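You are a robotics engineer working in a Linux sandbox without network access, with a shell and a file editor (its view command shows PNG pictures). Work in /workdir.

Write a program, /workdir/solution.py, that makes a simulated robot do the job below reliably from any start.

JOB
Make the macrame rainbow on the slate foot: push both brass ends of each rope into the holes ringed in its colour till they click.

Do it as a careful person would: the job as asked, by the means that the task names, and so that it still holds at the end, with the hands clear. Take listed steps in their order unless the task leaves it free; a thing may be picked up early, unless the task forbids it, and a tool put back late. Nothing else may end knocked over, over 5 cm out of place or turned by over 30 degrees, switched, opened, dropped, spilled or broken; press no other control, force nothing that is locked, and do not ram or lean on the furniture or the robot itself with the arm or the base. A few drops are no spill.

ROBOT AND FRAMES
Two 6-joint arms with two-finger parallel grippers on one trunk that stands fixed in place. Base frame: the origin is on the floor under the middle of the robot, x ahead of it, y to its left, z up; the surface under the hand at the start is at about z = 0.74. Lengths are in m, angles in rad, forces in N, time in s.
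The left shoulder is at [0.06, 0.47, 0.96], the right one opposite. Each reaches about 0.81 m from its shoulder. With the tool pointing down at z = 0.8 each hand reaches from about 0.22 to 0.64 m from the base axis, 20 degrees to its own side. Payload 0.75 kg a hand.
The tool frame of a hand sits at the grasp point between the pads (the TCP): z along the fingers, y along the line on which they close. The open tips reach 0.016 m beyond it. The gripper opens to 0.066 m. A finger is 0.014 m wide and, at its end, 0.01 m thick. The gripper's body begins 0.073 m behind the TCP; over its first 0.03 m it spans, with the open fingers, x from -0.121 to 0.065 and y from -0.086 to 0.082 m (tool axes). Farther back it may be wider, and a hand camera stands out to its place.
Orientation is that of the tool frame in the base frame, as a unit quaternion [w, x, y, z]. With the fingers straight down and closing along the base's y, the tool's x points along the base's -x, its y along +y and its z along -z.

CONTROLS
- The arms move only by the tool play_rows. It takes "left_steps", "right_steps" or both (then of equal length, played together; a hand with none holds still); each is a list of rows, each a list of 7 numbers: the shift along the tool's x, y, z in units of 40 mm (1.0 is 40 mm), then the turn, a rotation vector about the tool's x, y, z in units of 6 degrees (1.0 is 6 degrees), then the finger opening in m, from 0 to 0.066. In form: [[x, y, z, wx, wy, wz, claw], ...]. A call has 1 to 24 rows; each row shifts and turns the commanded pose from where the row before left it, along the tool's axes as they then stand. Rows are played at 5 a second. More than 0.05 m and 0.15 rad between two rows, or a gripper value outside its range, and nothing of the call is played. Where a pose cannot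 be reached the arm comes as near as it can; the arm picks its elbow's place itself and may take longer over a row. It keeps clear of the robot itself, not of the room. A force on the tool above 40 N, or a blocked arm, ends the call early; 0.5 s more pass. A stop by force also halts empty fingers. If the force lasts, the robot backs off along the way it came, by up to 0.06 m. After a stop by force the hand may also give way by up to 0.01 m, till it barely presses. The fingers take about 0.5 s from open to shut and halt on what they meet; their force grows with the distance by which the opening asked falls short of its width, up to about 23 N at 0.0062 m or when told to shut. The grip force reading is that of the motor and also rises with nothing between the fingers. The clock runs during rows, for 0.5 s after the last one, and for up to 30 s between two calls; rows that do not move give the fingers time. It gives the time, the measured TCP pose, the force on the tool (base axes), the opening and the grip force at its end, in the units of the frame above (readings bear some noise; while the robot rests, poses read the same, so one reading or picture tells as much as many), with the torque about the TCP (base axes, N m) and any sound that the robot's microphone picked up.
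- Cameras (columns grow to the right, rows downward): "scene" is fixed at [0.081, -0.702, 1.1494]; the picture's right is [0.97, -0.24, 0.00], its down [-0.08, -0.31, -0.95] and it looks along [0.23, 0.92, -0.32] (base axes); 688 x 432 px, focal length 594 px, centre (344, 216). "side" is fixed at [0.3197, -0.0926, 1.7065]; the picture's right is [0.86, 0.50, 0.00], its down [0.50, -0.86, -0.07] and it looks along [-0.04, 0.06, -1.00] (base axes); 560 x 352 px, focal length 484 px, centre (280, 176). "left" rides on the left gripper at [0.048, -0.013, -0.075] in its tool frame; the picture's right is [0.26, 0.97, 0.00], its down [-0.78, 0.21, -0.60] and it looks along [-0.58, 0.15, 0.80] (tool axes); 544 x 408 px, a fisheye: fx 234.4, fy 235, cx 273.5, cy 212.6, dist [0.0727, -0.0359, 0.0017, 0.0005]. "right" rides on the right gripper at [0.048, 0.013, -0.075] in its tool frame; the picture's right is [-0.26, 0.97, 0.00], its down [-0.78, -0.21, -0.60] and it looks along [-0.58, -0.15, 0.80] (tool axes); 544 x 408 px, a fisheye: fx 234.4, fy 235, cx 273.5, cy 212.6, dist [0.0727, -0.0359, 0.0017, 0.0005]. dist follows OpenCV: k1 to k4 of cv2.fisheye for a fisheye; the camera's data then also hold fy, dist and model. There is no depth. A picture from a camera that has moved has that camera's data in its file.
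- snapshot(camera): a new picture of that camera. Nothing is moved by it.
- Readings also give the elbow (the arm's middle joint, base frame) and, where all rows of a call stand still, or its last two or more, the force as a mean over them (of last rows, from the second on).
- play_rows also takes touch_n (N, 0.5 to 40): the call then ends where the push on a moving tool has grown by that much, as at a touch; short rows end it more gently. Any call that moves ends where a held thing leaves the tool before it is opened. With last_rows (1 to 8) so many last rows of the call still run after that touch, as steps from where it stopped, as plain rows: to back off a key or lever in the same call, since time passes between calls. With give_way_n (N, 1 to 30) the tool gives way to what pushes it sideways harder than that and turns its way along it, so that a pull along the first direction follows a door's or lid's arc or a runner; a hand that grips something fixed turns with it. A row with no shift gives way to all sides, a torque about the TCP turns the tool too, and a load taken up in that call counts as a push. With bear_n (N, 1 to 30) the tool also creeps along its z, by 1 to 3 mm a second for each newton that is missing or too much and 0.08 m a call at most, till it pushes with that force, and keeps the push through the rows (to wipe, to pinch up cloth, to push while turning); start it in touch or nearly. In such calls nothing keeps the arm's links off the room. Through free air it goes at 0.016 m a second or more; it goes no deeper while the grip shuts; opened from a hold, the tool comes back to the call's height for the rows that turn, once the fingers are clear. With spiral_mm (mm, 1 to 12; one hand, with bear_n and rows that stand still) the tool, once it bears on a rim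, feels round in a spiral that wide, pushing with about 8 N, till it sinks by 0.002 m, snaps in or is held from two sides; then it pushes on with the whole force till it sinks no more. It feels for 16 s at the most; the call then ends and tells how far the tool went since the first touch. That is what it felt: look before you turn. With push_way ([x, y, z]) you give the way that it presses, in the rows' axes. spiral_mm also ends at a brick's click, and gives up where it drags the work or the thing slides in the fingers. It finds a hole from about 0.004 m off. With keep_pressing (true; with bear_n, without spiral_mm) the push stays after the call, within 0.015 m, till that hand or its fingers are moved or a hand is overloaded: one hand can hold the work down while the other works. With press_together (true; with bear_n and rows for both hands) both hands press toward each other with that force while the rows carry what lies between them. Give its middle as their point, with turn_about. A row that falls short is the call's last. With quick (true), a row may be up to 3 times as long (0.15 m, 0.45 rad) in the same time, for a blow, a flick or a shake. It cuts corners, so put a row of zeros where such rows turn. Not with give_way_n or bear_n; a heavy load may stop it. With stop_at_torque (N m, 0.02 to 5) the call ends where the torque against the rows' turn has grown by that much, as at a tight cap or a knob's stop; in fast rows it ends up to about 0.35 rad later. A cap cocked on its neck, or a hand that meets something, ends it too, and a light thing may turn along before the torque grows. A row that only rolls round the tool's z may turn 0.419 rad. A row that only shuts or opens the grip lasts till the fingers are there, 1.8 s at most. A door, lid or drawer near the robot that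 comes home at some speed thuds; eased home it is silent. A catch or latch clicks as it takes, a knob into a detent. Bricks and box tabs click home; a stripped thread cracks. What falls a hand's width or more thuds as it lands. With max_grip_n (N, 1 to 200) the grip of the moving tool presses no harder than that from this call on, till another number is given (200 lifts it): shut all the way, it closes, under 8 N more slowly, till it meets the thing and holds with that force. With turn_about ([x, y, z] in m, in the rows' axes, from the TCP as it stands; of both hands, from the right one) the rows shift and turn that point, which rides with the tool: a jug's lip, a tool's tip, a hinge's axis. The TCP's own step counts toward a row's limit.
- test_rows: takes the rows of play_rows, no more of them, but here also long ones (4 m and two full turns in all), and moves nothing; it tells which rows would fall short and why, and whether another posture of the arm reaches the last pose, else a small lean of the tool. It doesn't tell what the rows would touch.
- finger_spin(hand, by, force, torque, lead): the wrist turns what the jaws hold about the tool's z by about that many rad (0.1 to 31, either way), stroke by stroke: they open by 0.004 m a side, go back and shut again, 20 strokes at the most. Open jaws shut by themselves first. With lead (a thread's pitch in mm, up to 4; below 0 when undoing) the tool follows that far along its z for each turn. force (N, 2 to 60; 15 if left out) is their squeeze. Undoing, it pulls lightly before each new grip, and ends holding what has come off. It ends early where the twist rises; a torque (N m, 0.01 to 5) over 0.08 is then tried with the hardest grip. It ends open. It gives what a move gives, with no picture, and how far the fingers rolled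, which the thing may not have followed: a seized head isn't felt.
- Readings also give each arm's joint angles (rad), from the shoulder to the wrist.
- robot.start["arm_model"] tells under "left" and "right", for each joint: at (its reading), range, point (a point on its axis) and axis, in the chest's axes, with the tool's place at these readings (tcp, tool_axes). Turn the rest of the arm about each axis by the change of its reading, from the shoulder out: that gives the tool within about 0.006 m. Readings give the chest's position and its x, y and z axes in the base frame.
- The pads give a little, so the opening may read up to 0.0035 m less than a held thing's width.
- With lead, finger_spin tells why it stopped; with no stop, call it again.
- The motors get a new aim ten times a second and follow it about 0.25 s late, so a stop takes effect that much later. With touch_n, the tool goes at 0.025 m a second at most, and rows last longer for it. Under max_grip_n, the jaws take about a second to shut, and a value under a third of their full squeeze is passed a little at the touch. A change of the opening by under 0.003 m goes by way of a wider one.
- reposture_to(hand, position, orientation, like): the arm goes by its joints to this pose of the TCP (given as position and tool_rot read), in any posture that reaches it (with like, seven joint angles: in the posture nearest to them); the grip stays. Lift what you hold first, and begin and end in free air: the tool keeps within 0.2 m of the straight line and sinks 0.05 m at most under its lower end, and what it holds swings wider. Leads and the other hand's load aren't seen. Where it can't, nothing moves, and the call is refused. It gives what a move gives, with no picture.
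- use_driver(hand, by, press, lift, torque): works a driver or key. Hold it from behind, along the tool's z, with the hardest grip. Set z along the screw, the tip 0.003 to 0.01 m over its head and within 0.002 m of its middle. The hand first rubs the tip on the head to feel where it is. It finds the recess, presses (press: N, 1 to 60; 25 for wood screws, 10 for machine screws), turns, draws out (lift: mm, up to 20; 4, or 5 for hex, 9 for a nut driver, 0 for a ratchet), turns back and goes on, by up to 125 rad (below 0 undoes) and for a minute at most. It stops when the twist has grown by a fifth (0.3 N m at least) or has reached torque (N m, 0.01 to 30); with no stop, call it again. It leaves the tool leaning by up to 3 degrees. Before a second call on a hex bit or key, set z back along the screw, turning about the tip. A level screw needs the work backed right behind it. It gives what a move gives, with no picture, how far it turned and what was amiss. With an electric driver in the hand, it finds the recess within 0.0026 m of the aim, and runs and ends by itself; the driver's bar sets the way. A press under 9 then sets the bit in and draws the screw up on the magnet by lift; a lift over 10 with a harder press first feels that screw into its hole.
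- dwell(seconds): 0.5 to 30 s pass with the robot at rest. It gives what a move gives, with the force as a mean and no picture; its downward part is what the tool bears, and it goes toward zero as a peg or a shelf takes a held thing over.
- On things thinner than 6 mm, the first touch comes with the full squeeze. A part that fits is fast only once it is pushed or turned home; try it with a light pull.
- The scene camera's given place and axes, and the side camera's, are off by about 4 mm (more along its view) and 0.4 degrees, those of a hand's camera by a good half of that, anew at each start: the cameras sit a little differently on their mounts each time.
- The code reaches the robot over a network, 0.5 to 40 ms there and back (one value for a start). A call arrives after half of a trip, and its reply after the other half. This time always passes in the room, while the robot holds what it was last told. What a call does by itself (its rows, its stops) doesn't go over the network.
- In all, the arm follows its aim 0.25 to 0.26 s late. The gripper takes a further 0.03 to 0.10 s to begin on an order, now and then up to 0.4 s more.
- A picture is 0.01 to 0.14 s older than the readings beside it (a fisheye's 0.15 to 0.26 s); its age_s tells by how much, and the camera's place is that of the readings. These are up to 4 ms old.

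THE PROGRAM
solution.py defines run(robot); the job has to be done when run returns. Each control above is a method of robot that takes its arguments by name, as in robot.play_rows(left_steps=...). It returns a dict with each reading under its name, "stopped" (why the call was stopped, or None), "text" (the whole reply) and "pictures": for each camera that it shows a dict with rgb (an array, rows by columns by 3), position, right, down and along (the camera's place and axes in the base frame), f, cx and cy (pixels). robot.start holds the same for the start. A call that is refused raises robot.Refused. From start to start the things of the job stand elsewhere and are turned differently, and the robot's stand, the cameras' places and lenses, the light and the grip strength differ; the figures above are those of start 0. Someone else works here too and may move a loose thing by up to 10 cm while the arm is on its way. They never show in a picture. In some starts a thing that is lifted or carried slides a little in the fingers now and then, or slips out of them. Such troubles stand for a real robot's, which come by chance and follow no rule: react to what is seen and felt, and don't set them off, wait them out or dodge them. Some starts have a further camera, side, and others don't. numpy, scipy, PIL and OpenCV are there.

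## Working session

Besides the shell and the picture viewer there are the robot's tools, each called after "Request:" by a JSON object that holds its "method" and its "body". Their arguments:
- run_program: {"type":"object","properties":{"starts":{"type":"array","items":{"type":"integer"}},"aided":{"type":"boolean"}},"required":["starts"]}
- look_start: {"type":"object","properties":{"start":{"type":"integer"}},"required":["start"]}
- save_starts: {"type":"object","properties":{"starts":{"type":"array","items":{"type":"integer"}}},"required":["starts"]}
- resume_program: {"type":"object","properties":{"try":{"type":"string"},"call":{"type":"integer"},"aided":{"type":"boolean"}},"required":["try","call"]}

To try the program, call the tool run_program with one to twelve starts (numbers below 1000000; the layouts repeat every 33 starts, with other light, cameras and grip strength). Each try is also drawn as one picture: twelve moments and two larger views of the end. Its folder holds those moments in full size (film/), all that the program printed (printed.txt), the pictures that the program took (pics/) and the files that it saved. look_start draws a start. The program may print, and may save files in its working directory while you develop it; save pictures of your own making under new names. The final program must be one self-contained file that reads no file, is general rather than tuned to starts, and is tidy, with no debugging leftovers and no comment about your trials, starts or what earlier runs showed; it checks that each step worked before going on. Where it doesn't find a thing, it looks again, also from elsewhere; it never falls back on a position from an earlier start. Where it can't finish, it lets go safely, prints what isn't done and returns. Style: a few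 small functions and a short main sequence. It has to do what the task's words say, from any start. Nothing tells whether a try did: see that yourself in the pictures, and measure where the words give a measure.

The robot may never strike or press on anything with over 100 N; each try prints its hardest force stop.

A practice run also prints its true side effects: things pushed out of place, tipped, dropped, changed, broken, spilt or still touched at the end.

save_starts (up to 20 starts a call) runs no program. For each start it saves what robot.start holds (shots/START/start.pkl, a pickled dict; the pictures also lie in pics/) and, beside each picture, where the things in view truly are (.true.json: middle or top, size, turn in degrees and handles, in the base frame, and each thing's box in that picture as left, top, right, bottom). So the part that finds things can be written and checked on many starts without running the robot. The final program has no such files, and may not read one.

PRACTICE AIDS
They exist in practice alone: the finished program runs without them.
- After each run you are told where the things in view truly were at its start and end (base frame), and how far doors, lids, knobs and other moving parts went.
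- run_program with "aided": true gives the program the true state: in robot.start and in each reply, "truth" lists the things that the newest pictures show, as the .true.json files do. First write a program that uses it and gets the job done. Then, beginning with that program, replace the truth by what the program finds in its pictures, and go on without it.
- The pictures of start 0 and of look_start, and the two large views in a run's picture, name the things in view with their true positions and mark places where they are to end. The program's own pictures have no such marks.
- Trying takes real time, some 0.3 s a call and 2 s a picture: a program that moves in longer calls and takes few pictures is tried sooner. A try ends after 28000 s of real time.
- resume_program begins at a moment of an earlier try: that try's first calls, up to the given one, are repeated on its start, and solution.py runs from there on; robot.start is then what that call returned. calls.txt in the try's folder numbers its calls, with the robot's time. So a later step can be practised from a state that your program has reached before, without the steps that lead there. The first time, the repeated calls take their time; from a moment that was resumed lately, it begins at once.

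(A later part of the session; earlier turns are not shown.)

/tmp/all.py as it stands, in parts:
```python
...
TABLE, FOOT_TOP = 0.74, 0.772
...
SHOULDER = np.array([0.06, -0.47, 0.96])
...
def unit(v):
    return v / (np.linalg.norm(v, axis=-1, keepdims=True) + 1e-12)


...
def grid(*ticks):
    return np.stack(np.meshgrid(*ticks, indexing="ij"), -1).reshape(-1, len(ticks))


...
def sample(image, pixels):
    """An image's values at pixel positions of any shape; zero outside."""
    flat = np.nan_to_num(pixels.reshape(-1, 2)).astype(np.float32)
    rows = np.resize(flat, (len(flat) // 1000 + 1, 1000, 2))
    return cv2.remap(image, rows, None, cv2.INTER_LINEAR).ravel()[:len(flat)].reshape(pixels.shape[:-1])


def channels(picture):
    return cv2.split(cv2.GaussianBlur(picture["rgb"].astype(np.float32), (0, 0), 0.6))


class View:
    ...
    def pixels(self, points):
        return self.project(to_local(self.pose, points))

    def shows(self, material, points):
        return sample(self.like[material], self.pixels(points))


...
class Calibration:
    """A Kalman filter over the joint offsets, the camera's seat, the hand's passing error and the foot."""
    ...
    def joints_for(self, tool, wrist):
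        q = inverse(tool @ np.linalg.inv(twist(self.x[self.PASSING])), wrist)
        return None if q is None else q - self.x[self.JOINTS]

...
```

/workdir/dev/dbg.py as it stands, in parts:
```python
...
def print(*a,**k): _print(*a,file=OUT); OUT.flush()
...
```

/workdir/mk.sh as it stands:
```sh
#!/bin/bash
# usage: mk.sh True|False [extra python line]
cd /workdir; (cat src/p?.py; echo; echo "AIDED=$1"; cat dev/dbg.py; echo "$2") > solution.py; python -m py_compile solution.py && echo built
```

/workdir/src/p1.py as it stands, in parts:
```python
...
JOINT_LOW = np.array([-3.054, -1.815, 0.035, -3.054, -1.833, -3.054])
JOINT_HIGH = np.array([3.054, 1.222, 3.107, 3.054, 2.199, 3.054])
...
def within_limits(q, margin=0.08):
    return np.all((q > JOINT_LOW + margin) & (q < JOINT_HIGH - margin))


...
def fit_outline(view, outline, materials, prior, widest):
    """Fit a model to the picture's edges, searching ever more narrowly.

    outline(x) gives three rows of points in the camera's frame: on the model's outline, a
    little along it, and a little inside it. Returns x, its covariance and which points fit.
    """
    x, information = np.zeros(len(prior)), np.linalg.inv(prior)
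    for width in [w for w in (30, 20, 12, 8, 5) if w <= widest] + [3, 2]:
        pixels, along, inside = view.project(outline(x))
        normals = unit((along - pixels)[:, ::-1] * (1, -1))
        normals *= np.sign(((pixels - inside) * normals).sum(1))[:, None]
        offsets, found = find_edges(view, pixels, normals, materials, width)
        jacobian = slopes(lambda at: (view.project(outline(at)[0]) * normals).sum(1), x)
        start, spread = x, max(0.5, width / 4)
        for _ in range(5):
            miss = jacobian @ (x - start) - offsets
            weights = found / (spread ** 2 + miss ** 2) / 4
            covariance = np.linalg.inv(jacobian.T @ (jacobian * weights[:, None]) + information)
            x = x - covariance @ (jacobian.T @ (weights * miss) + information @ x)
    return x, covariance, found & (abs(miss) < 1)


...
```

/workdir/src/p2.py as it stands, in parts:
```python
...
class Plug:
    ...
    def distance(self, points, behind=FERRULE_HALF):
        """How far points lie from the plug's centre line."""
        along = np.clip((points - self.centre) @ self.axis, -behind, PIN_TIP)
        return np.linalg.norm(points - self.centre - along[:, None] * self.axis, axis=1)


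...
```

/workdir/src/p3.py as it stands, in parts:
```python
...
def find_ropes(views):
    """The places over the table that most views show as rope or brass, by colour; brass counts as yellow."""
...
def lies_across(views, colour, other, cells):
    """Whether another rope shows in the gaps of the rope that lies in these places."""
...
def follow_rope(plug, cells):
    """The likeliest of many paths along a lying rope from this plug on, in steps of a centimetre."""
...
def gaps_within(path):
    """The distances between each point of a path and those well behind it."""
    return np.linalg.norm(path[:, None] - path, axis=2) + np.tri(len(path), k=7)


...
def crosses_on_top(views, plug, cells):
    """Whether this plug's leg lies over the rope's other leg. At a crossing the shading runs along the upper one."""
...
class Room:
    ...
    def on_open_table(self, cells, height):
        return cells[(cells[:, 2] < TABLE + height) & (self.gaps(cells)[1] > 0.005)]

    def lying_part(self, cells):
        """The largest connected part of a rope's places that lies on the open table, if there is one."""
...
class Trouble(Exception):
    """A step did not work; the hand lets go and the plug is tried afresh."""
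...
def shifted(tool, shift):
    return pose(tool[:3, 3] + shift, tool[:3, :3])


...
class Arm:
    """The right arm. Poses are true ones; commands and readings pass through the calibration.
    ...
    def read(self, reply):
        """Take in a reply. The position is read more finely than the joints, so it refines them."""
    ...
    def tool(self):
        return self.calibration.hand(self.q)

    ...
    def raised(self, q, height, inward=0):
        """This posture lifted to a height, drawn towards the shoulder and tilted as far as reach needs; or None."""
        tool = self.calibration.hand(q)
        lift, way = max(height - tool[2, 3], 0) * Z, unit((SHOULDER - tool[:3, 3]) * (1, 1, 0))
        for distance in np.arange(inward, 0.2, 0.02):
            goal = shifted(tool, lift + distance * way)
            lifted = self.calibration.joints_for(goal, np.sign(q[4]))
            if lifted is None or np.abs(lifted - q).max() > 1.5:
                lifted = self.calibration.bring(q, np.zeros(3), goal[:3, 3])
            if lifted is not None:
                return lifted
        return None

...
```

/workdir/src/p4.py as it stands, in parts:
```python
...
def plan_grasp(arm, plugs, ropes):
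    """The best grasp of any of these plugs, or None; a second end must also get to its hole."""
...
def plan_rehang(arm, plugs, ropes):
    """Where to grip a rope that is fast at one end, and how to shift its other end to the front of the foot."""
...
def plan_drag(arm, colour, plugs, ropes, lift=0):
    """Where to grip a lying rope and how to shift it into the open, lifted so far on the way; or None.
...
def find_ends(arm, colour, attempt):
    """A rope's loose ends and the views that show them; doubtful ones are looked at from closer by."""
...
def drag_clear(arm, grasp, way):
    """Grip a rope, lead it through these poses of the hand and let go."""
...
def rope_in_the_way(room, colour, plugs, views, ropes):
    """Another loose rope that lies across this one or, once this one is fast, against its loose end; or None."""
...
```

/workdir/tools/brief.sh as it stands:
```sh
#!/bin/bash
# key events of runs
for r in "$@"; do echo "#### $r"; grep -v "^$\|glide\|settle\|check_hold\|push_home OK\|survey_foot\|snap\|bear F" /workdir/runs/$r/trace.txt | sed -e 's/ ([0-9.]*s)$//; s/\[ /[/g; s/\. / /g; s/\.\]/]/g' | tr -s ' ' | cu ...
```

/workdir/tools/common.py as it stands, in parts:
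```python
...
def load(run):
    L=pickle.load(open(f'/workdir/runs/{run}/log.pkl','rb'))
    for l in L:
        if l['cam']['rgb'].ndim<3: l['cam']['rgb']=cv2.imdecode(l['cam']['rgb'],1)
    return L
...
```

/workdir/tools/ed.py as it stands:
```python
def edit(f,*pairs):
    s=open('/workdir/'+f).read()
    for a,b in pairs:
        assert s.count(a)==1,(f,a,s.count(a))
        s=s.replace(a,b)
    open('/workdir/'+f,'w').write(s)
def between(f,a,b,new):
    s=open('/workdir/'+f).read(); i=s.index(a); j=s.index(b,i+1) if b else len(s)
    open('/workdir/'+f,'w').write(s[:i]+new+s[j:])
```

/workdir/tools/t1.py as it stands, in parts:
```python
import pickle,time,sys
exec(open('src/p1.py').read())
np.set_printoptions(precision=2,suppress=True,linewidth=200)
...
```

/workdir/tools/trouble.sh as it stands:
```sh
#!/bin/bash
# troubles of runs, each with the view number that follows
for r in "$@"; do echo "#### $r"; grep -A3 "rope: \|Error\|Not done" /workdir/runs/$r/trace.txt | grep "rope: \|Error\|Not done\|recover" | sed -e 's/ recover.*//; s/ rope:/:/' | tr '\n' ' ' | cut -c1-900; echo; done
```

```bash
cd /workdir; cat > /tmp/e.py <<'EOF'
exec(open('/workdir/tools/ed.py').read())
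between('src/p3.py',"def crosses_on_top(","class Room",'''def crosses_on_top(views, plug, cells):
    """Whether this plug's leg lies over the rope's other leg. At a crossing the shading runs along the upper one."""
    path = follow_rope(plug, cells)
    gaps = gaps_within(path)
    legs = list(np.unravel_index(gaps.argmin(), gaps.shape))
    ways = np.c_[unit(np.gradient(path, axis=0)[legs]), [0, 0]]
    if gaps.min() > 0.007 or abs(np.cross(*ways)[2]) < 0.4:
        return False
    patch = np.r_[path[legs].mean(0), TABLE + 0.02] + grid(*[np.linspace(-0.007, 0.007, 8)] * 2, [0])
    roughness = np.zeros(2)
    for view in views:
        brightness = channels(view.picture)[0]
        ahead, behind = (sample(brightness, view.pixels(patch + step * ways[:, None])) for step in (0.002, -0.002))
        roughness += abs(ahead - behind) @ view.shows(plug.colour, patch)
    return roughness[0] < 0.6 * roughness[1]


''')
between('src/p4.py',"def rope_in_the_way(","def plug_one_end",'''def rope_in_the_way(room, colour, plugs, views, ropes):
    """Another loose rope that lies across this loose one, or against one of these plugs; or None."""
    lying = room.lying_part(ropes[colour])
    for other in (c for c, sides in room.seated.items() if c != colour and not sides):
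        if not room.seated[colour] and len(lying) and lies_across(views, colour, other, lying):
            return other
        for plug in plugs:
            distances = plug.distance(room.on_open_table(ropes[other], 0.05))
            if np.sum((distances > 0.012) & (distances < 0.03)) > 25:
                return other
    return None


def choose_grasp(arm, colour, attempt):
    """A grasp of a loose end, with the views and the ropes; if that is hard to get at, a rope is shifted first.

    A rope that crosses itself untwists if the end of its lower leg goes in first.
    """
    fast = bool(arm.room.seated[colour])
    for good_enough in (3, np.inf) if fast else (1.2, 2, np.inf):
        ends, views = find_ends(arm, colour, attempt)
        ropes = find_ropes(views)
        plugs = [end for end in ends if fast or attempt > 4 or not crosses_on_top(views, end, ropes[colour])] or ends
        grasp, drag = plan_grasp(arm, plugs, ropes), None
        to_free = plugs if len(plugs) < len(ends) or fast and arm.room.tried else []
        if good_enough < np.inf and (other := rope_in_the_way(arm.room, colour, to_free, views, ropes)):
            its_plugs, its_views = find_ends(arm, other, attempt)
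            drag = plan_drag(arm, other, its_plugs, find_ropes(its_views), lift=0 if fast else 0.08)
        if not drag and (grasp.cost if grasp else 99) > good_enough:
            drag = plan_rehang(arm, plugs, ropes) if fast else plan_drag(arm, colour, plugs, ropes)
        if not drag:
            break
        drag_clear(arm, *drag)
    if grasp is None:
        raise Trouble("no loose end can be gripped")
    return grasp, views, ropes


''')
EOF
python /tmp/e.py
cat > tools/t43.py <<'EOF'
exec(open('/workdir/tools/common.py').read())
for run,k in (('032_start10',85),('032_start10',97),('032_start10',116),('032_start15',78),('032_start15',90)):
    l=pickle.load(open(f'/workdir/runs/{run}/log.pkl','rb'))[k]
    arm=Arm.__new__(Arm); c=arm.calibration=Calibration(np.eye(4)); c.x=l['x']; arm.q=l['q']
    print(run,k,arm.q,arm.tool[:3,3],'->',arm.raised(arm.q,1.0))
    for d in (0,0.04,0.1): print('   ',c.joints_for(shifted(arm.tool,(1-arm.tool[2,3])*Z+d*unit((SHOULDER-arm.tool[:3,3])*(1,1,0))),arm.wrist))
EOF
python tools/t43.py
```

```text
032_start10 85 [1.078 0.789 1.377 0.087 0.364 2.985] [0.343 0.078 0.796] -> None
    None
    None
    None
032_start10 97 [ 1.062  0.847  1.191 -0.223  0.672 -2.96 ] [0.382 0.056 0.799] -> [ 1.062  0.668  0.831 -0.14   1.2   -3.096]
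    [ 1.062  0.668  0.831 -0.14   1.2   -3.096]
    [ 1.066  0.484  1.146 -0.152  1.072 -3.067]
    [ 1.073  0.268  1.483 -0.17   0.955 -3.032]
032_start10 116 [ 1.068  0.718  1.447 -0.199  0.563 -2.861] [0.351 0.022 0.797] -> [ 1.068  0.479  1.148 -0.11   1.094 -2.99 ]
    [ 1.068  0.479  1.148 -0.11   1.094 -2.99 ]
    [ 1.072  0.33   1.383 -0.118  1.009 -2.972]
    [ 1.079  0.132  1.667 -0.13   0.925 -2.948]
032_start15 78 [ 1.014  0.652  1.584 -0.117  0.488 -2.99 ] [ 0.362 -0.011  0.796] -> None
    None
    None
    None
032_start15 90 [1.056 0.643 1.603 0.204 0.464 2.991] [0.317 0.015 0.798] -> [1.049 0.107 1.712 0.112 0.887 3.101]
    None
    None
    [1.046 0.043 1.793 0.116 0.869 3.095]
```

```bash
cd /workdir; cat > /tmp/e.py <<'EOF'
exec(open('/workdir/tools/ed.py').read())
edit('src/p1.py',("""        for _ in range(5):
            q = q - np.r_""","""        q = np.clip(q, JOINT_LOW + 0.1, JOINT_HIGH - 0.1)
        for _ in range(5):
            q = q - np.r_"""))
edit('src/p3.py',("if lifted is None or np.abs(lifted - q).max() > 1.5:","if lifted is None or not within_limits(lifted) or np.abs(lifted - q).max() > 1.5:"))
EOF
python /tmp/e.py; python tools/t43.py | grep -e '->'; grep -B12 "no way to the hole" runs/032_start5/trace.txt | cut -c1-200; awk 'length>120' src/*.py; ./mk.sh True "G['max']=9"
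```

```text
032_start10 85 [1.078 0.789 1.377 0.087 0.364 2.985] [0.343 0.078 0.796] -> [1.078 0.404 1.463 0.087 0.364 2.954]
032_start10 97 [ 1.062  0.847  1.191 -0.223  0.672 -2.96 ] [0.382 0.056 0.799] -> [ 1.062  0.468  1.279 -0.223  0.672 -2.954]
032_start10 116 [ 1.068  0.718  1.447 -0.199  0.563 -2.861] [0.351 0.022 0.797] -> [ 1.068  0.31   1.532 -0.199  0.563 -2.861]
032_start15 78 [ 1.014  0.652  1.584 -0.117  0.488 -2.99 ] [ 0.362 -0.011  0.796] -> [ 1.014  0.227  1.669 -0.117  0.488 -2.954]
032_start15 90 [1.056 0.643 1.603 0.204 0.464 2.991] [0.317 0.015 0.798] -> [1.056 0.223 1.686 0.204 0.464 2.954]
[119 147s v22]      glide miss [-0.5 -2.4 -4. ] [ 0.2  0.1 -0.4] F [ 3.  6. -5.]
[120 149s v22]      glide miss [-1.3  2.4  1.7] [0.  0.2 0.2] F [ 4.  8. -5.]
[121 151s v22] push_home OK (52.7s)
[137 169s v25] loose_ends red 0.84@[ 386. -104.  760.][-0.7  0.3 -0.7] (0.8s)
[137 169s v25] plan_grasp cost 0.21 at [ 386. -104.  760.] (foot [-98.  26. -12.]) ax [-0.66  0.25 -0.71] z [ 0.36  0.29 -0.89] op 0.029 y-0.0 wrist -1 (0.8s)
[145 180s v26] refine_plug moved [ 0.1 -0.   0.2] score 0.92 close 0.92 (0.1s)
[147 184s v26]      settle miss [ 1.1 -0.   0.4] [ 0.1 -0.1  0.3] F [-0.  2. -5.]
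[148 184s v27] sidestep -0.3 score 0.95 (0.0s)
[149 186s v27]      settle miss [ 0.2 -0.8 -0. ] [ 0.2 -0.1 -0.4] F [ 6.  5. -3.]
[150 188s v27]      glide miss [ 0.2 -0.7  0.3] [0.  0.  0.2] F [-4. -4.  3.]
[153 190s v28] check_hold c [ 3.7 -0.3 12.2] ang 58.9 yaw 0.3 fit 0.38 tip [-116.5   30.7  -31.8] rings 9 F [ 0.  1. -0.] w 0.0146 (1.4s)
[153 190s v28] pick_up held [ 3.7 -0.3 12.2] ang 59 fit 0.38 w 0.0146 (21.5s)
red rope: no way to the hole
built
```

Request:
{"method": "run_program", "body": {"starts": [10,43,36,5,33,15,34,46,49,51,38,40], "aided": true}}

```text
start 10: the program ran to its end; ended at 651 s after 539 calls; force stops 0; side effects: none; picture: runs/033_start10/film.png
truly, at the start (base frame, m): blue rope middle [0.343, 0.016, 0.747]; blue rope brass end middle [0.346, 0.081, 0.748], turned -31.0 degrees; blue rope brass end middle [0.382, 0.063, 0.748], turned 155.0 degrees; yellow rope middle [0.289, -0.056, 0.753]; yellow rope brass end middle [0.265, 0.021, 0.748], turned -3.0 degrees; yellow rope brass end middle [0.305, 0.021, 0.748], turned -174.0 degrees; red rope middle [0.221, -0.101, 0.747]; red rope brass end middle [0.19, 0.0, 0.748], turned 9.0 degrees; red rope brass end middle [0.229, 0.005, 0.748], turned -174.0 degrees; rainbow picture card middle [0.518, 0.2, 0.803], turned -86.0 degrees; slate rainbow foot middle [0.462, -0.052, 0.756], turned -90.0 degrees; maroon cord middle [0.616, 0.098, 0.741]; white cord middle [0.616, -0.188, 0.741]
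truly, at the end (base frame, m): blue rope middle [0.472, -0.032, 0.838]; blue rope brass end middle [0.474, -0.072, 0.778], turned 7.0 degrees; blue rope brass end middle [0.468, -0.001, 0.778], turned 6.0 degrees; yellow rope middle [0.475, -0.036, 0.858]; yellow rope brass end middle [0.465, 0.026, 0.778], turned -24.0 degrees; yellow rope brass end middle [0.477, -0.1, 0.779], turned 6.0 degrees; red rope middle [0.486, -0.034, 0.876]; red rope brass end middle [0.48, -0.128, 0.779], turned 37.0 degrees; red rope brass end middle [0.463, 0.054, 0.779], turned 8.0 degrees; slate rainbow foot middle [0.471, -0.037, 0.756], turned -85.0 degrees; white cord middle [0.616, -0.188, 0.741]
SEATED {'red': {1, -1}, 'yellow': {1, -1}, 'blue': {1, -1}}

start 43: the program ran to its end; ended at 1007 s after 809 calls; force stops 0; side effects: none; picture: runs/033_start43/film.png
truly, at the start (base frame, m): blue rope middle [0.343, 0.016, 0.747]; blue rope brass end middle [0.346, 0.081, 0.748], turned -31.0 degrees; blue rope brass end middle [0.382, 0.063, 0.748], turned 155.0 degrees; yellow rope middle [0.289, -0.056, 0.753]; yellow rope brass end middle [0.265, 0.021, 0.748], turned -3.0 degrees; yellow rope brass end middle [0.305, 0.021, 0.748], turned -175.0 degrees; red rope middle [0.221, -0.101, 0.747]; red rope brass end middle [0.19, 0.0, 0.748], turned 9.0 degrees; red rope brass end middle [0.229, 0.004, 0.748], turned -174.0 degrees; slate rainbow foot middle [0.461, -0.052, 0.756], turned -90.0 degrees; rainbow picture card middle [0.518, 0.2, 0.803], turned -87.0 degrees; white cord middle [0.616, -0.188, 0.741]
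truly, at the end (base frame, m): blue rope middle [0.445, -0.059, 0.837]; blue rope brass end middle [0.446, -0.097, 0.778], turned 9.0 degrees; blue rope brass end middle [0.453, -0.026, 0.778], turned 27.0 degrees; yellow rope middle [0.459, -0.063, 0.839]; yellow rope brass end middle [0.456, 0.001, 0.778], turned 161.0 degrees; yellow rope brass end middle [0.444, -0.125, 0.778], turned 137.0 degrees; red rope middle [0.462, -0.063, 0.876]; red rope brass end middle [0.441, -0.153, 0.778], turned 27.0 degrees; red rope brass end middle [0.459, 0.029, 0.778], turned -5.0 degrees; slate rainbow foot middle [0.45, -0.062, 0.756], turned -96.0 degrees; white cord middle [0.616, -0.188, 0.741]
SEATED {'red': {1, -1}, 'yellow': {1, -1}, 'blue': {1, -1}}

start 36: the program ran to its end; ended at 673 s after 531 calls; force stops 0; side effects: none; picture: runs/033_start36/film.png
truly, at the start (base frame, m): blue rope middle [0.361, -0.104, 0.747]; blue rope brass end middle [0.373, -0.042, 0.748], turned -31.0 degrees; blue rope brass end middle [0.408, -0.061, 0.748], turned 152.0 degrees; yellow rope middle [0.273, -0.009, 0.747]; yellow rope brass end middle [0.283, 0.078, 0.748], turned -106.0 degrees; yellow rope brass end middle [0.321, 0.06, 0.748], turned -135.0 degrees; red rope middle [0.249, -0.322, 0.753]; red rope brass end middle [0.338, -0.266, 0.749], turned -9.0 degrees; red rope brass end middle [0.335, -0.325, 0.749], turned 26.0 degrees; rainbow picture card middle [0.431, 0.202, 0.803], turned -104.0 degrees; slate rainbow foot middle [0.504, -0.08, 0.756], turned -95.0 degrees; maroon cord middle [0.616, 0.048, 0.741]; white cord middle [0.616, -0.238, 0.741]
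truly, at the end (base frame, m): blue rope middle [0.501, -0.082, 0.838]; blue rope brass end middle [0.495, -0.118, 0.778], turned -7.0 degrees; blue rope brass end middle [0.505, -0.047, 0.778], turned -5.0 degrees; yellow rope middle [0.503, -0.082, 0.857]; yellow rope brass end middle [0.492, -0.145, 0.778], turned -3.0 degrees; yellow rope brass end middle [0.508, -0.019, 0.778], turned -6.0 degrees; red rope middle [0.526, -0.086, 0.871]; red rope brass end middle [0.512, 0.009, 0.779], turned -180.0 degrees; red rope brass end middle [0.488, -0.173, 0.779], turned -126.0 degrees; slate rainbow foot middle [0.5, -0.082, 0.756], turned -97.0 degrees; white cord middle [0.616, -0.238, 0.741]; rainbow picture card middle [0.431, 0.202, 0.803], turned -104.0 degrees
SEATED {'red': {1, -1}, 'yellow': {1, -1}, 'blue': {1, -1}}

start 5: the program ran to its end; ended at 713 s after 570 calls; force stops 0; side effects: none; picture: runs/033_start5/film.png
truly, at the start (base frame, m): blue rope middle [0.395, -0.128, 0.747]; blue rope brass end middle [0.351, -0.082, 0.748], turned 24.0 degrees; blue rope brass end middle [0.388, -0.065, 0.748], turned -154.0 degrees; yellow rope middle [0.29, -0.044, 0.747]; yellow rope brass end middle [0.277, 0.042, 0.748], turned -17.0 degrees; yellow rope brass end middle [0.316, 0.034, 0.748], turned 170.0 degrees; red rope middle [0.219, -0.093, 0.747]; red rope brass end middle [0.199, 0.009, 0.748], turned 8.0 degrees; red rope brass end middle [0.238, 0.014, 0.748], turned -173.0 degrees; rainbow picture card middle [0.466, 0.168, 0.803], turned -96.0 degrees; slate rainbow foot middle [0.488, -0.136, 0.756], turned -96.0 degrees; maroon cord middle [0.616, 0.048, 0.741]; white cord middle [0.616, -0.238, 0.741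]
truly, at the end (base frame, m): blue rope middle [0.487, -0.136, 0.838]; blue rope brass end middle [0.482, -0.171, 0.778], turned -6.0 degrees; blue rope brass end middle [0.49, -0.1, 0.778], turned -1.0 degrees; yellow rope middle [0.487, -0.132, 0.857]; yellow rope brass end middle [0.478, -0.199, 0.778], turned -8.0 degrees; yellow rope brass end middle [0.493, -0.073, 0.778], turned -5.0 degrees; red rope middle [0.493, -0.142, 0.877]; red rope brass end middle [0.475, -0.227, 0.778], turned -1.0 degrees; red rope brass end middle [0.497, -0.045, 0.778], turned -8.0 degrees; slate rainbow foot middle [0.486, -0.136, 0.756], turned -97.0 degrees; white cord middle [0.616, -0.238, 0.741]
SEATED {'red': {1, -1}, 'yellow': {1, -1}, 'blue': {1, -1}}

start 33: the program ran to its end; ended at 856 s after 705 calls; force stops 1, the hardest at 40 N; side effects: none; picture: runs/033_start33/film.png
truly, at the start (base frame, m): blue rope middle [0.357, -0.038, 0.747]; blue rope brass end middle [0.352, 0.025, 0.748], turned -15.0 degrees; blue rope brass end middle [0.391, 0.016, 0.748], turned 168.0 degrees; yellow rope middle [0.242, -0.026, 0.757]; yellow rope brass end middle [0.26, 0.057, 0.748], turned -114.0 degrees; yellow rope brass end middle [0.305, 0.031, 0.748], turned 157.0 degrees; red rope middle [0.247, -0.117, 0.753]; red rope brass end middle [0.198, -0.015, 0.748], turned -154.0 degrees; red rope brass end middle [0.264, -0.019, 0.748], turned 178.0 degrees; rainbow picture card middle [0.504, 0.179, 0.803], turned -79.0 degrees; slate rainbow foot middle [0.508, -0.08, 0.756], turned -107.0 degrees; maroon cord middle [0.616, 0.048, 0.741]
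truly, at the end (base frame, m): blue rope middle [0.507, -0.081, 0.838]; blue rope brass end middle [0.496, -0.115, 0.778], turned -20.0 degrees; blue rope brass end middle [0.517, -0.046, 0.778], turned -16.0 degrees; yellow rope middle [0.515, -0.082, 0.856]; yellow rope brass end middle [0.525, -0.02, 0.778], turned 115.0 degrees; yellow rope brass end middle [0.487, -0.141, 0.778], turned 106.0 degrees; red rope middle [0.501, -0.076, 0.875]; red rope brass end middle [0.479, -0.168, 0.778], turned 13.0 degrees; red rope brass end middle [0.533, 0.007, 0.779], turned 3.0 degrees; slate rainbow foot middle [0.506, -0.08, 0.756], turned -107.0 degrees
SEATED {'red': {1, -1}, 'yellow': {1, -1}, 'blue': {1, -1}}

start 15: the program ran to its end; ended at 712 s after 571 calls; force stops 0; side effects: none; picture: runs/033_start15/film.png
truly, at the start (base frame, m): blue rope middle [0.319, -0.036, 0.747]; blue rope brass end middle [0.335, 0.026, 0.748], turned -127.0 degrees; blue rope brass end middle [0.369, 0.004, 0.748], turned 148.0 degrees; yellow rope middle [0.364, -0.129, 0.76]; yellow rope brass end middle [0.385, -0.202, 0.749], turned -34.0 degrees; yellow rope brass end middle [0.426, -0.184, 0.749], turned -20.0 degrees; red rope middle [0.278, -0.047, 0.758]; red rope brass end middle [0.193, 0.016, 0.748], turned 38.0 degrees; red rope brass end middle [0.223, 0.044, 0.749], turned -4.0 degrees; slate rainbow foot middle [0.493, -0.115, 0.756], turned -78.0 degrees; rainbow picture card middle [0.506, 0.149, 0.803], turned -87.0 degrees; maroon cord middle [0.616, 0.048, 0.741]; white cord middle [0.616, -0.238, 0.741]
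truly, at the end (base frame, m): blue rope middle [0.483, -0.118, 0.838]; blue rope brass end middle [0.497, -0.152, 0.778], turned 13.0 degrees; blue rope brass end middle [0.482, -0.082, 0.779], turned 9.0 degrees; yellow rope middle [0.487, -0.126, 0.855]; yellow rope brass end middle [0.503, -0.179, 0.778], turned 11.0 degrees; yellow rope brass end middle [0.477, -0.054, 0.779], turned 40.0 degrees; red rope middle [0.501, -0.119, 0.875]; red rope brass end middle [0.508, -0.206, 0.778], turned 3.0 degrees; red rope brass end middle [0.471, -0.027, 0.778], turned -71.0 degrees; slate rainbow foot middle [0.489, -0.117, 0.756], turned -78.0 degrees; rainbow picture card middle [0.506, 0.149, 0.803], turned -87.0 degrees; white cord middle [0.616, -0.238, 0.741]; maroon cord middle [0.616, 0.048, 0.741]
SEATED {'red': {1, -1}, 'yellow': {1, -1}, 'blue': {1, -1}}

start 34: the program ran to its end; ended at 822 s after 697 calls; force stops 0; side effects: none; picture: runs/033_start34/film.png
truly, at the start (base frame, m): blue rope middle [0.316, -0.084, 0.747]; blue rope brass end middle [0.315, -0.022, 0.748], turned -149.0 degrees; blue rope brass end middle [0.355, -0.033, 0.748], turned 162.0 degrees; yellow rope middle [0.3, -0.176, 0.75]; yellow rope brass end middle [0.274, -0.08, 0.748], turned 176.0 degrees; yellow rope brass end middle [0.384, -0.127, 0.75], turned 119.0 degrees; red rope middle [0.173, -0.249, 0.746]; red rope brass end middle [0.193, -0.146, 0.748], turned -103.0 degrees; red rope brass end middle [0.23, -0.16, 0.748], turned 158.0 degrees; rainbow picture card middle [0.468, 0.118, 0.803], turned -110.0 degrees; slate rainbow foot middle [0.448, -0.142, 0.756], turned -95.0 degrees; maroon cord middle [0.616, -0.002, 0.741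]; white cord middle [0.616, -0.288, 0.741]
truly, at the end (base frame, m): blue rope middle [0.445, -0.145, 0.838]; blue rope brass end middle [0.44, -0.179, 0.778], turned -1.0 degrees; blue rope brass end middle [0.449, -0.108, 0.778], turned -12.0 degrees; yellow rope middle [0.433, -0.141, 0.855]; yellow rope brass end middle [0.436, -0.207, 0.778], turned -33.0 degrees; yellow rope brass end middle [0.452, -0.08, 0.778], turned -24.0 degrees; red rope middle [0.455, -0.145, 0.876]; red rope brass end middle [0.432, -0.234, 0.778], turned 16.0 degrees; red rope brass end middle [0.456, -0.053, 0.778], turned -5.0 degrees; slate rainbow foot middle [0.444, -0.143, 0.756], turned -97.0 degrees; white cord middle [0.616, -0.288, 0.741]
SEATED {'red': {1, -1}, 'yellow': {1, -1}, 'blue': {1, -1}}

start 46: the program ran to its end; ended at 608 s after 498 calls; force stops 0; side effects: none; picture: runs/033_start46/film.png
truly, at the start (base frame, m): blue rope middle [0.382, -0.002, 0.747]; blue rope brass end middle [0.338, 0.044, 0.748], turned 24.0 degrees; blue rope brass end middle [0.374, 0.061, 0.748], turned -154.0 degrees; yellow rope middle [0.291, -0.096, 0.747]; yellow rope brass end middle [0.284, -0.012, 0.748], turned -18.0 degrees; yellow rope brass end middle [0.323, -0.017, 0.748], turned 175.0 degrees; red rope middle [0.198, -0.035, 0.747]; red rope brass end middle [0.217, 0.069, 0.748], turned -19.0 degrees; red rope brass end middle [0.254, 0.054, 0.748], turned 158.0 degrees; rainbow picture card middle [0.464, 0.206, 0.803], turned -94.0 degrees; slate rainbow foot middle [0.46, -0.059, 0.756], turned -84.0 degrees; maroon cord middle [0.616, 0.048, 0.741]
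truly, at the end (base frame, m): blue rope middle [0.46, -0.059, 0.838]; blue rope brass end middle [0.461, -0.094, 0.778], turned 5.0 degrees; blue rope brass end middle [0.455, -0.023, 0.778], turned 7.0 degrees; yellow rope middle [0.459, -0.059, 0.858]; yellow rope brass end middle [0.464, -0.122, 0.778], turned 7.0 degrees; yellow rope brass end middle [0.453, 0.005, 0.778], turned 11.0 degrees; red rope middle [0.469, -0.058, 0.877]; red rope brass end middle [0.466, -0.15, 0.778], turned 11.0 degrees; red rope brass end middle [0.45, 0.032, 0.778], turned -20.0 degrees; slate rainbow foot middle [0.458, -0.059, 0.756], turned -85.0 degrees; rainbow picture card middle [0.464, 0.206, 0.803], turned -94.0 degrees
SEATED {'red': {1, -1}, 'yellow': {1, -1}, 'blue': {1, -1}}

start 49: the program ran to its end; ended at 458 s after 396 calls; force stops 0; side effects: none; picture: runs/033_start49/film.png
truly, at the start (base frame, m): blue rope middle [0.325, -0.173, 0.747]; blue rope brass end middle [0.345, -0.113, 0.748], turned -38.0 degrees; blue rope brass end middle [0.377, -0.136, 0.748], turned 145.0 degrees; yellow rope middle [0.321, -0.066, 0.747]; yellow rope brass end middle [0.347, 0.014, 0.748], turned -41.0 degrees; yellow rope brass end middle [0.381, -0.006, 0.748], turned 152.0 degrees; red rope middle [0.15, -0.105, 0.743]; red rope brass end middle [0.194, -0.01, 0.748], turned -113.0 degrees; red rope brass end middle [0.227, -0.033, 0.748], turned 144.0 degrees; rainbow picture card middle [0.475, 0.197, 0.803], turned -84.0 degrees; slate rainbow foot middle [0.5, -0.063, 0.756], turned -76.0 degrees; white cord middle [0.616, -0.238, 0.741]
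truly, at the end (base frame, m): blue rope middle [0.325, -0.173, 0.747]; blue rope brass end middle [0.345, -0.113, 0.748], turned -40.0 degrees; blue rope brass end middle [0.377, -0.136, 0.748], turned 145.0 degrees; yellow rope middle [0.314, -0.015, 0.747]; yellow rope brass end middle [0.344, 0.073, 0.748], turned -32.0 degrees; yellow rope brass end middle [0.397, 0.017, 0.748], turned 129.0 degrees; red rope middle [0.143, -0.1, 0.742]; red rope brass end middle [0.187, -0.007, 0.748], turned -34.0 degrees; red rope brass end middle [0.202, -0.016, 0.748], turned -21.0 degrees; slate rainbow foot middle [0.5, -0.063, 0.756], turned -76.0 degrees; rainbow picture card middle [0.475, 0.197, 0.803], turned -84.0 degrees; maroon cord middle [0.616, 0.048, 0.741]; white cord middle [0.616, -0.238, 0.741]
SEATED {'red': set(), 'yellow': set(), 'blue': set()}

start 51: the program ran to its end; ended at 616 s after 508 calls; force stops 0; side effects: none; picture: runs/033_start51/film.png
truly, at the start (base frame, m): blue rope middle [0.359, -0.081, 0.747]; blue rope brass end middle [0.343, -0.02, 0.748], turned -5.0 degrees; blue rope brass end middle [0.383, -0.022, 0.748], turned 177.0 degrees; yellow rope middle [0.285, -0.161, 0.747]; yellow rope brass end middle [0.265, -0.079, 0.748], turned -12.0 degrees; yellow rope brass end middle [0.305, -0.079, 0.748], turned -177.0 degrees; red rope middle [0.22, -0.063, 0.747]; red rope brass end middle [0.267, 0.027, 0.748], turned -24.0 degrees; red rope brass end middle [0.303, 0.009, 0.748], turned 154.0 degrees; slate rainbow foot middle [0.518, -0.153, 0.756], turned -78.0 degrees; rainbow picture card middle [0.489, 0.143, 0.803], turned -84.0 degrees; white cord middle [0.616, -0.288, 0.741]
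truly, at the end (base frame, m): blue rope middle [0.517, -0.154, 0.838]; blue rope brass end middle [0.522, -0.189, 0.778], turned 38.0 degrees; blue rope brass end middle [0.508, -0.119, 0.778], turned 14.0 degrees; yellow rope middle [0.516, -0.155, 0.858]; yellow rope brass end middle [0.528, -0.216, 0.778], turned 7.0 degrees; yellow rope brass end middle [0.503, -0.092, 0.778], turned 12.0 degrees; red rope middle [0.535, -0.158, 0.874]; red rope brass end middle [0.534, -0.244, 0.778], turned 51.0 degrees; red rope brass end middle [0.497, -0.064, 0.778], turned 16.0 degrees; slate rainbow foot middle [0.515, -0.154, 0.756], turned -79.0 degrees; white cord middle [0.616, -0.288, 0.741]
SEATED {'red': {1, -1}, 'yellow': {1, -1}, 'blue': {1, -1}}

start 38: the program ran to its end; ended at 477 s after 399 calls; force stops 0; side effects: none; picture: runs/033_start38/film.png
truly, at the start (base frame, m): blue rope middle [0.395, -0.128, 0.747]; blue rope brass end middle [0.351, -0.082, 0.748], turned 23.0 degrees; blue rope brass end middle [0.388, -0.065, 0.748], turned -154.0 degrees; yellow rope middle [0.29, -0.044, 0.747]; yellow rope brass end middle [0.277, 0.042, 0.748], turned -17.0 degrees; yellow rope brass end middle [0.316, 0.034, 0.748], turned 170.0 degrees; red rope middle [0.219, -0.093, 0.747]; red rope brass end middle [0.199, 0.009, 0.748], turned 8.0 degrees; red rope brass end middle [0.238, 0.014, 0.748], turned -173.0 degrees; rainbow picture card middle [0.466, 0.167, 0.803], turned -96.0 degrees; slate rainbow foot middle [0.488, -0.136, 0.756], turned -96.0 degrees; white cord middle [0.616, -0.238, 0.741]; maroon cord middle [0.616, 0.048, 0.741]
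truly, at the end (base frame, m): blue rope middle [0.397, -0.127, 0.747]; blue rope brass end middle [0.351, -0.083, 0.748], turned 27.0 degrees; blue rope brass end middle [0.387, -0.063, 0.748], turned -152.0 degrees; yellow rope middle [0.505, -0.096, 0.794]; yellow rope brass end middle [0.427, -0.1, 0.752], turned -27.0 degrees; yellow rope brass end middle [0.446, -0.054, 0.752], turned -33.0 degrees; red rope middle [0.502, -0.139, 0.876]; red rope brass end middle [0.475, -0.223, 0.778], turned 18.0 degrees; red rope brass end middle [0.507, -0.042, 0.779], turned -2.0 degrees; slate rainbow foot middle [0.491, -0.132, 0.756], turned -100.0 degrees; rainbow picture card middle [0.466, 0.167, 0.803], turned -96.0 degrees; maroon cord middle [0.616, 0.048, 0.741]; white cord middle [0.616, -0.238, 0.741]
SEATED {'red': {1, -1}, 'yellow': set(), 'blue': set()}

start 40: the program ran to its end; ended at 506 s after 418 calls; force stops 0; side effects: none; picture: runs/033_start40/film.png
truly, at the start (base frame, m): blue rope middle [0.413, -0.144, 0.747]; blue rope brass end middle [0.391, -0.085, 0.748], turned 179.0 degrees; blue rope brass end middle [0.431, -0.083, 0.748], turned -178.0 degrees; yellow rope middle [0.354, -0.096, 0.748]; yellow rope brass end middle [0.337, -0.013, 0.748], turned 180.0 degrees; yellow rope brass end middle [0.377, -0.012, 0.748], turned -179.0 degrees; red rope middle [0.293, -0.159, 0.747]; red rope brass end middle [0.256, -0.063, 0.748], turned 20.0 degrees; red rope brass end middle [0.294, -0.05, 0.748], turned -159.0 degrees; rainbow picture card middle [0.456, 0.158, 0.803], turned -92.0 degrees; slate rainbow foot middle [0.515, -0.139, 0.756], turned -100.0 degrees; white cord middle [0.666, -0.288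, 0.741]; maroon cord middle [0.666, -0.002, 0.741]
truly, at the end (base frame, m): blue rope middle [0.511, -0.14, 0.838]; blue rope brass end middle [0.505, -0.175, 0.778], turned -11.0 degrees; blue rope brass end middle [0.519, -0.105, 0.778], turned 21.0 degrees; yellow rope middle [0.512, -0.142, 0.858]; yellow rope brass end middle [0.499, -0.202, 0.778], turned -3.0 degrees; yellow rope brass end middle [0.525, -0.077, 0.778], turned -11.0 degrees; red rope middle [0.516, -0.148, 0.877]; red rope brass end middle [0.494, -0.23, 0.778], turned -4.0 degrees; red rope brass end middle [0.53, -0.05, 0.779], turned -4.0 degrees; slate rainbow foot middle [0.512, -0.14, 0.756], turned -101.0 degrees; white cord middle [0.666, -0.288, 0.741]; maroon cord middle [0.666, -0.002, 0.741]
SEATED {'red': {1, -1}, 'yellow': {1, -1}, 'blue': {1, -1}}
```

```bash
cd /workdir; tools/trouble.sh $(cd runs; ls -d 033_*); tools/brief.sh 033_start49 033_start38 | cut -c1-175
```

```text
#### 033_start10
yellow: something is in the fingers' way [224 267s v46] 

#### 033_start15
red: no loose end can be gripped [141 172s v31] red: the plug is hidden, or not where it was seen [170 206s v38] 

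#### 033_start33
red: something is in the fingers' way [70 78s v17] red: something is in the fingers' way [177 206s v42] red: the arm fell short: stopped in row 8 (right hand): the force on the tool passed its limit at 40 N (the readings are from after the stop); the commanded pose is now the measured one [237 277s v56] red: something is in the fingers' way [301 351s v70] 

#### 033_start34
red: the fingers closed on nothing, or on the wrong thing [52 57s v11] red: the arm fell short: out of reach [88 96s v18] red: the arm fell short: out of reach [123 135s v26] red: the plug is hidden, or not where it was seen [254 292s v53] 

#### 033_start36
yellow: something is in the fingers' way [299 370s v57] 

#### 033_start38
red: something is in the fingers' way [43 52s v9] yellow: the pin is jammed [276 340s v51] yellow: something is in the fingers' way [293 359s v54] yellow: the fingers closed on nothing, or on the wrong thing [311 379s v57] yellow: something is in the fingers' way [328 398s v60] yellow: something is in the fingers' way [346 418s v63] yellow: the fingers closed on nothing, or on the wrong thing [364 438s v66] yellow: the fingers closed on nothing, or on the wrong thing [382 459s v69] yellow: something is in the fingers' way [399 477s v72] 

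#### 033_start40

#### 033_start43
yellow: the arm fell short: stopped in row 1 (right hand): the held thing left the tool; the commanded pose is now the measured one [277 347s v55] yellow: the arm fell short: stopped in row 1 (right hand): the held thing left the tool; the commanded pose is now the measured one [319 392s v65] yellow: something is in the fingers' way [351 427s v73] yellow: the arm fell short: stopped in row 1 (right hand): the held thing left the tool; the commanded pose is now the measured one [432 529s v89] yellow: the grip is too shallow blue: the pin is jammed [728 905s v140] 

#### 033_start46

#### 033_start49
red: the fingers closed on nothing, or on the wrong thing [52 58s v11] red: the fingers closed on nothing, or on the wrong thing [93 109s v18] red: the fingers closed on nothing, or on the wrong thing [193 234s v40] red: something is in the fingers' way [233 281s v48] red: the arm fell short: out of reach [264 314s v54] red: the arm fell short: out of reach [299 353s v62] red: the arm fell short: out of reach [339 398s v70] red: no loose end can be gripped [360 414s v76] red: the arm fell short: out of reach [396 458s v84] 

#### 033_start5
yellow: the fingers closed on nothing, or on the wrong thing [294 371s v50] 

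#### 033_start51

#### 033_start49
[31 27s v9] loose_ends red 0.65@[229 -43 754][0.6 0.8 -0.1] 0.51@[198 -20 757][0.5 0.8 -0.3]
[39 35s v11] loose_ends red 0.78@[230 -43 751][0.6 0.8 -0.1]
[39 35s v11] crosses_on_top True
[39 35s v11] plan_grasp none
[39 35s v11] plan_drag cost 0.27 at [230 -43 751] (foot [-263 92 -21]) ax [-0.6 -0.8 0.1] z [-0.43 0.21 -0.88] op 0.021 y-3.5 wrist 1 shift [100 -260 8] n2
red rope: the fingers closed on nothing, or on the wrong thing
[52 58s v11] recover opening 0.066
[73 75s v17] loose_ends red 0.53@[222 -36 747][0.5 0.9 0 ]
[76 79s v18] loose_ends red 0.74@[221 -35 747][0.5 0.9 0 ] 0.64@[222 -34 763][0.5 0.7 -0.5]
[76 79s v18] plan_grasp cost 1.55 at [222 -34 763] (foot [-268 103 -9]) ax [0.48 0.73 -0.49] z [-0.23 0.15 -0.96] op 0.021 y-3.5 wrist -1
[76 79s v18] plan_drag cost 0.98 at [222 -34 763] (foot [-268 103 -9]) ax [-0.48 -0.73 0.49] z [-0.46 -0.27 -0.85] op 0.021 y-3.5 wrist 1 shift [120 -260 8] n2
red rope: the fingers closed on nothing, or on the wrong thing
[93 109s v18] recover opening 0.023
[111 123s v24] loose_ends red 0.69@[214 -31 756][0.4 0.9 -0.3]
[117 130s v26] loose_ends red 0.75@[214 -30 748][0.5 0.9 0 ]
[117 130s v26] plan_grasp none
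[117 130s v26] rope_in_the_way yellow
[135 147s v32] loose_ends yellow 0.84@[384 -18 749][0.6 0.8 -0 ] 0.75@[349 3 749][0.6 0.8 -0 ]
[135 147s v32] plan_drag cost 0.16 at [324 -32 748] (foot [-168 80 -24]) ax [-0.71 -0.71 -0 ] z [-0.01 0.01 -1 ] op 0.029 y0.0 wrist 1 shift [-0 60 8] n3
[154 187s v32] drag_clear done
[172 202s v38] loose_ends red 0.69@[215 -30 754][0.5 0.9 -0.2] 0.56@[199 -19 756][0.5 0.8 -0.3]
[178 208s v40] loose_ends red 0.77@[214 -30 748][0.5 0.9 0 ]
[178 208s v40] plan_grasp none
[178 208s v40] plan_drag cost 2.25 at [214 -30 748] (foot [-275 108 -24]) ax [-0.48 -0.88 -0.01] z [-0.62 0.34 -0.71] op 0.021 y-3.5 wrist 1 shift [120 -300 8] n2
red rope: the fingers closed on nothing, or on the wrong thing
[193 234s v40] recover opening 0.066
[212 250s v46] loose_ends red 0.57@[207 -26 755][0.4 0.9 -0.3]
[220 258s v48] loose_ends red 0.66@[207 -26 754][0.4 0.9 -0.3]
[220 258s v48] plan_grasp none
[220 258s v48] plan_drag cost 1.09 at [207 -26 754] (foot [-280 114 -18]) ax [-0.37 -0.89 0.27] z [-0.68 0.06 -0.73] op 0.021 y-3.5 wrist 1 shift [120 -280 8] n2
red rope: something is in the fingers' way
[233 281s v48] recover opening 0.066
[254 298s v54] loose_ends red 
[254 298s v54] plan_grasp none
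[254 298s v54] plan_drag cost 3.02 at [194 -46 748] (foot [-298 97 -24]) ax [-0.68 0.73 -0 ] z [-0.61 0.22 -0.76] op 0.021 y3.5 wrist 1 shift [120 -240 8] n2
 [258 305.5 play_rows] {'right hand out of reach, approached as far as the arm can': "row 7 (row 7: the arm would meet the robot's body; short by 0.003 m and 0.0 rad)"}
red rope: the arm fell short: out of reach
[264 314s v54] recover opening 0.066
[282 328s v60] loose_ends red 0.59@[207 -26 757][0.4 0.9 -0.3]
[288 334s v62] loose_ends red 0.64@[207 -25 755][0.4 0.9 -0.3]
[288 334s v62] plan_grasp none
[288 334s v62] plan_drag cost 2.84 at [207 -25 755] (foot [-281 115 -17]) ax [-0.38 -0.88 0.29] z [-0.5 -0.07 -0.86] op 0.021 y3.5 wrist 1 shift [120 -260 8] n2
 [293 344.4 play_rows] {'right hand out of reach, approached as far as the arm can': "row 6 (row 6: the arm would meet the robot's body; short by 0.004 m and 0.0 rad)"}
red rope: the arm fell short: out of reach
[299 353s v62] recover opening 0.066
[318 368s v68] loose_ends red 0.51@[206 -25 754][0.4 0.9 -0.3]
[326 376s v70] loose_ends red 0.64@[206 -25 753][0.4 0.9 -0.3]
[326 376s v70] plan_grasp none
[326 376s v70] plan_drag cost 2.43 at [195 -55 748] (foot [-299 88 -24]) ax [0.32 0.95 0 ] z [-0.57 0.19 -0.8 ] op 0.021 y3.5 wrist 1 shift [120 -280 8] n2
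 [333 389.2 play_rows] {'right hand out of reach, approached as far as the arm can': "row 4 (row 4: the arm would meet the robot's body; short by 0.003 m and 0.0 rad)"}
red rope: the arm fell short: out of reach
[339 398s v70] recover opening 0.066
[360 414s v76] loose_ends red 
[360 414s v76] plan_grasp none
[360 414s v76] plan_drag none
red rope: no loose end can be gripped
[360 414s v76] recover opening 0.066
[379 432s v82] loose_ends red 0.61@[207 -27 756][0.4 0.9 -0.3] 0.52@[208 -22 802][0.2 0.7 -0.7]
[385 439s v84] loose_ends red 0.65@[207 -26 755][0.4 0.9 -0.3]
[385 439s v84] plan_grasp none
[385 439s v84] plan_drag cost 2.99 at [195 -55 748] (foot [-299 88 -24]) ax [-0.33 -0.95 -0 ] z [-0.56 0.2 -0.8 ] op 0.021 y-3.5 wrist 1 shift [120 -260 8] n2
 [390 450.0 play_rows] {'right hand out of reach, approached as far as the arm can': "row 5 (row 5: the arm would meet the robot's body; short by 0.006 m and 0.0 rad)"}
red rope: the arm fell short: out of reach
[396 458s v84] recover opening 0.066
RSS 346
SEATED {'red': set(), 'yellow': set(), 'blue': set()}
#### 033_start38
[31 26s v9] loose_ends red 0.86@[230 7 749][-0.1 1 -0 ] 0.72@[190 4 748][-0.1 1 -0 ]
[31 26s v9] plan_grasp cost 3.16 at [230 7 749] (foot [-264 115 -23]) ax [-0.07 1 -0.01] z [-0.49 0.43 -0.76] op 0.021 y3.5 wrist 1
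[31 26s v9] plan_drag cost 1.43 at [225 -163 748] (foot [-249 -54 -24]) ax [-0.83 -0.56 -0 ] z [-0.31 0.46 -0.83] op 0.021 y-3.5 wrist 1 shift [140 -240 8] n2
red rope: something is in the fingers' way
[43 52s v9] recover opening 0.066
[62 68s v15] loose_ends red 0.88@[231 6 749][-0.1 1 -0 ] 0.80@[190 3 749][-0.1 1 -0 ]
[62 68s v15] plan_grasp cost 3.55 at [231 6 749] (foot [-264 115 -23]) ax [-0.07 1 -0.03] z [-0.49 0.42 -0.76] op 0.021 y3.5 wrist 1
[62 68s v15] plan_drag cost 1.84 at [245 -133 748] (foot [-234 -22 -24]) ax [0.24 0.97 0 ] z [-0.3 0.07 -0.95] op 0.021 y-3.5 wrist 1 shift [140 -240 8] n2
[78 103s v15] drag_clear done
[99 121s v21] loose_ends red 0.83@[361 -233 748][-0.2 1 -0 ] 0.74@[282 -244 748][-0.4 0.9 -0 ]
[99 121s v21] plan_grasp cost 0.15 at [361 -233 748] (foot [-107 -107 -24]) ax [-0.16 0.99 -0.02] z [-0.03 0.45 -0.89] op 0.029 y0.0 wrist 1
[103 127s v22] refine_plug moved [-0.2 -0.1 0.3] score 0.93 close 0.95
[107 132s v23] sidestep -0.2 score 0.92
[115 142s v24] pick_up held [3.2 -0 12.3] ang 63 fit 0.73 w 0.0144
[117 145s v25] bends_left False
[130 161s v26] carry_first heading 0 side 1
[139 172s v28] enter_hole probe -1.7 depth 4.6 tip [-0.4 92.4 -4.6]
[140 177s v28] press True depth 22.7
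[163 205s v31] loose_ends red 0.90@[350 -118 763][-0.7 0.1 -0.8]
[163 205s v31] plan_grasp cost 0.23 at [350 -118 763] (foot [-132 6 -9]) ax [-0.65 0.09 -0.75] z [0.33 -0.19 -0.93] op 0.029 y-0.0 wrist 1
[166 209s v32] refine_plug moved [-0.1 -0 0.1] score 0.94 close 0.91
[168 211s v33] sidestep 0.8 score 0.95
[173 217s v34] pick_up held [2.7 -0 15.3] ang 72 fit 0.52 w 0.0145
[180 224s v34] carry_second heading 0
[189 235s v36] enter_hole probe -1.7 depth 4.8 tip [-0.6 -91.8 -4.8]
[190 240s v36] press True depth 23.4
[203 255s v38] inspect {'red': {1, -1}, 'yellow': set(), 'blue': set()}
[221 270s v44] loose_ends yellow 0.90@[308 26 749][0.2 1 -0 ] 0.87@[268 33 748][0.1 1 0 ]
[221 270s v44] plan_grasp cost 0.14 at [308 26 749] (foot [-190 142 -23]) ax [0.15 0.99 -0.03] z [0.09 0.44 -0.9 ] op 0.029 y0.0 wrist 1
[226 278s v45] refine_plug moved [0.5 0.2 -0.9] score 0.94 close 0.94
[229 281s v46] sidestep 0.7 score 0.97
[235 289s v47] pick_up held [2.8 -0 14.8] ang 63 fit 0.61 w 0.0145
[237 291s v48] bends_left False
[251 307s v49] carry_first heading 0 side 1
[261 320s v51] enter_hole probe -1.7 depth 1.0 tip [-0.4 67.2 -1 ]
[272 332s v51] comes_out False depth -1.7
yellow rope: the pin is jammed
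[276 340s v51] recover opening 0.066
yellow rope: something is in the fingers' way
[293 359s v54] recover opening 0.066
yellow rope: the fingers closed on nothing, or on the wrong thing
[311 379s v57] recover opening 0.066
yellow rope: something is in the fingers' way
[328 398s v60] recover opening 0.066
yellow rope: something is in the fingers' way
[346 418s v63] recover opening 0.066
yellow rope: the fingers closed on nothing, or on the wrong thing
[364 438s v66] recover opening 0.066
yellow rope: the fingers closed on nothing, or on the wrong thing
[382 459s v69] recover opening 0.066
yellow rope: something is in the fingers' way
[399 477s v72] recover opening 0.066
RSS 256
SEATED {'red': {1, -1}, 'yellow': set(), 'blue': set()}
```

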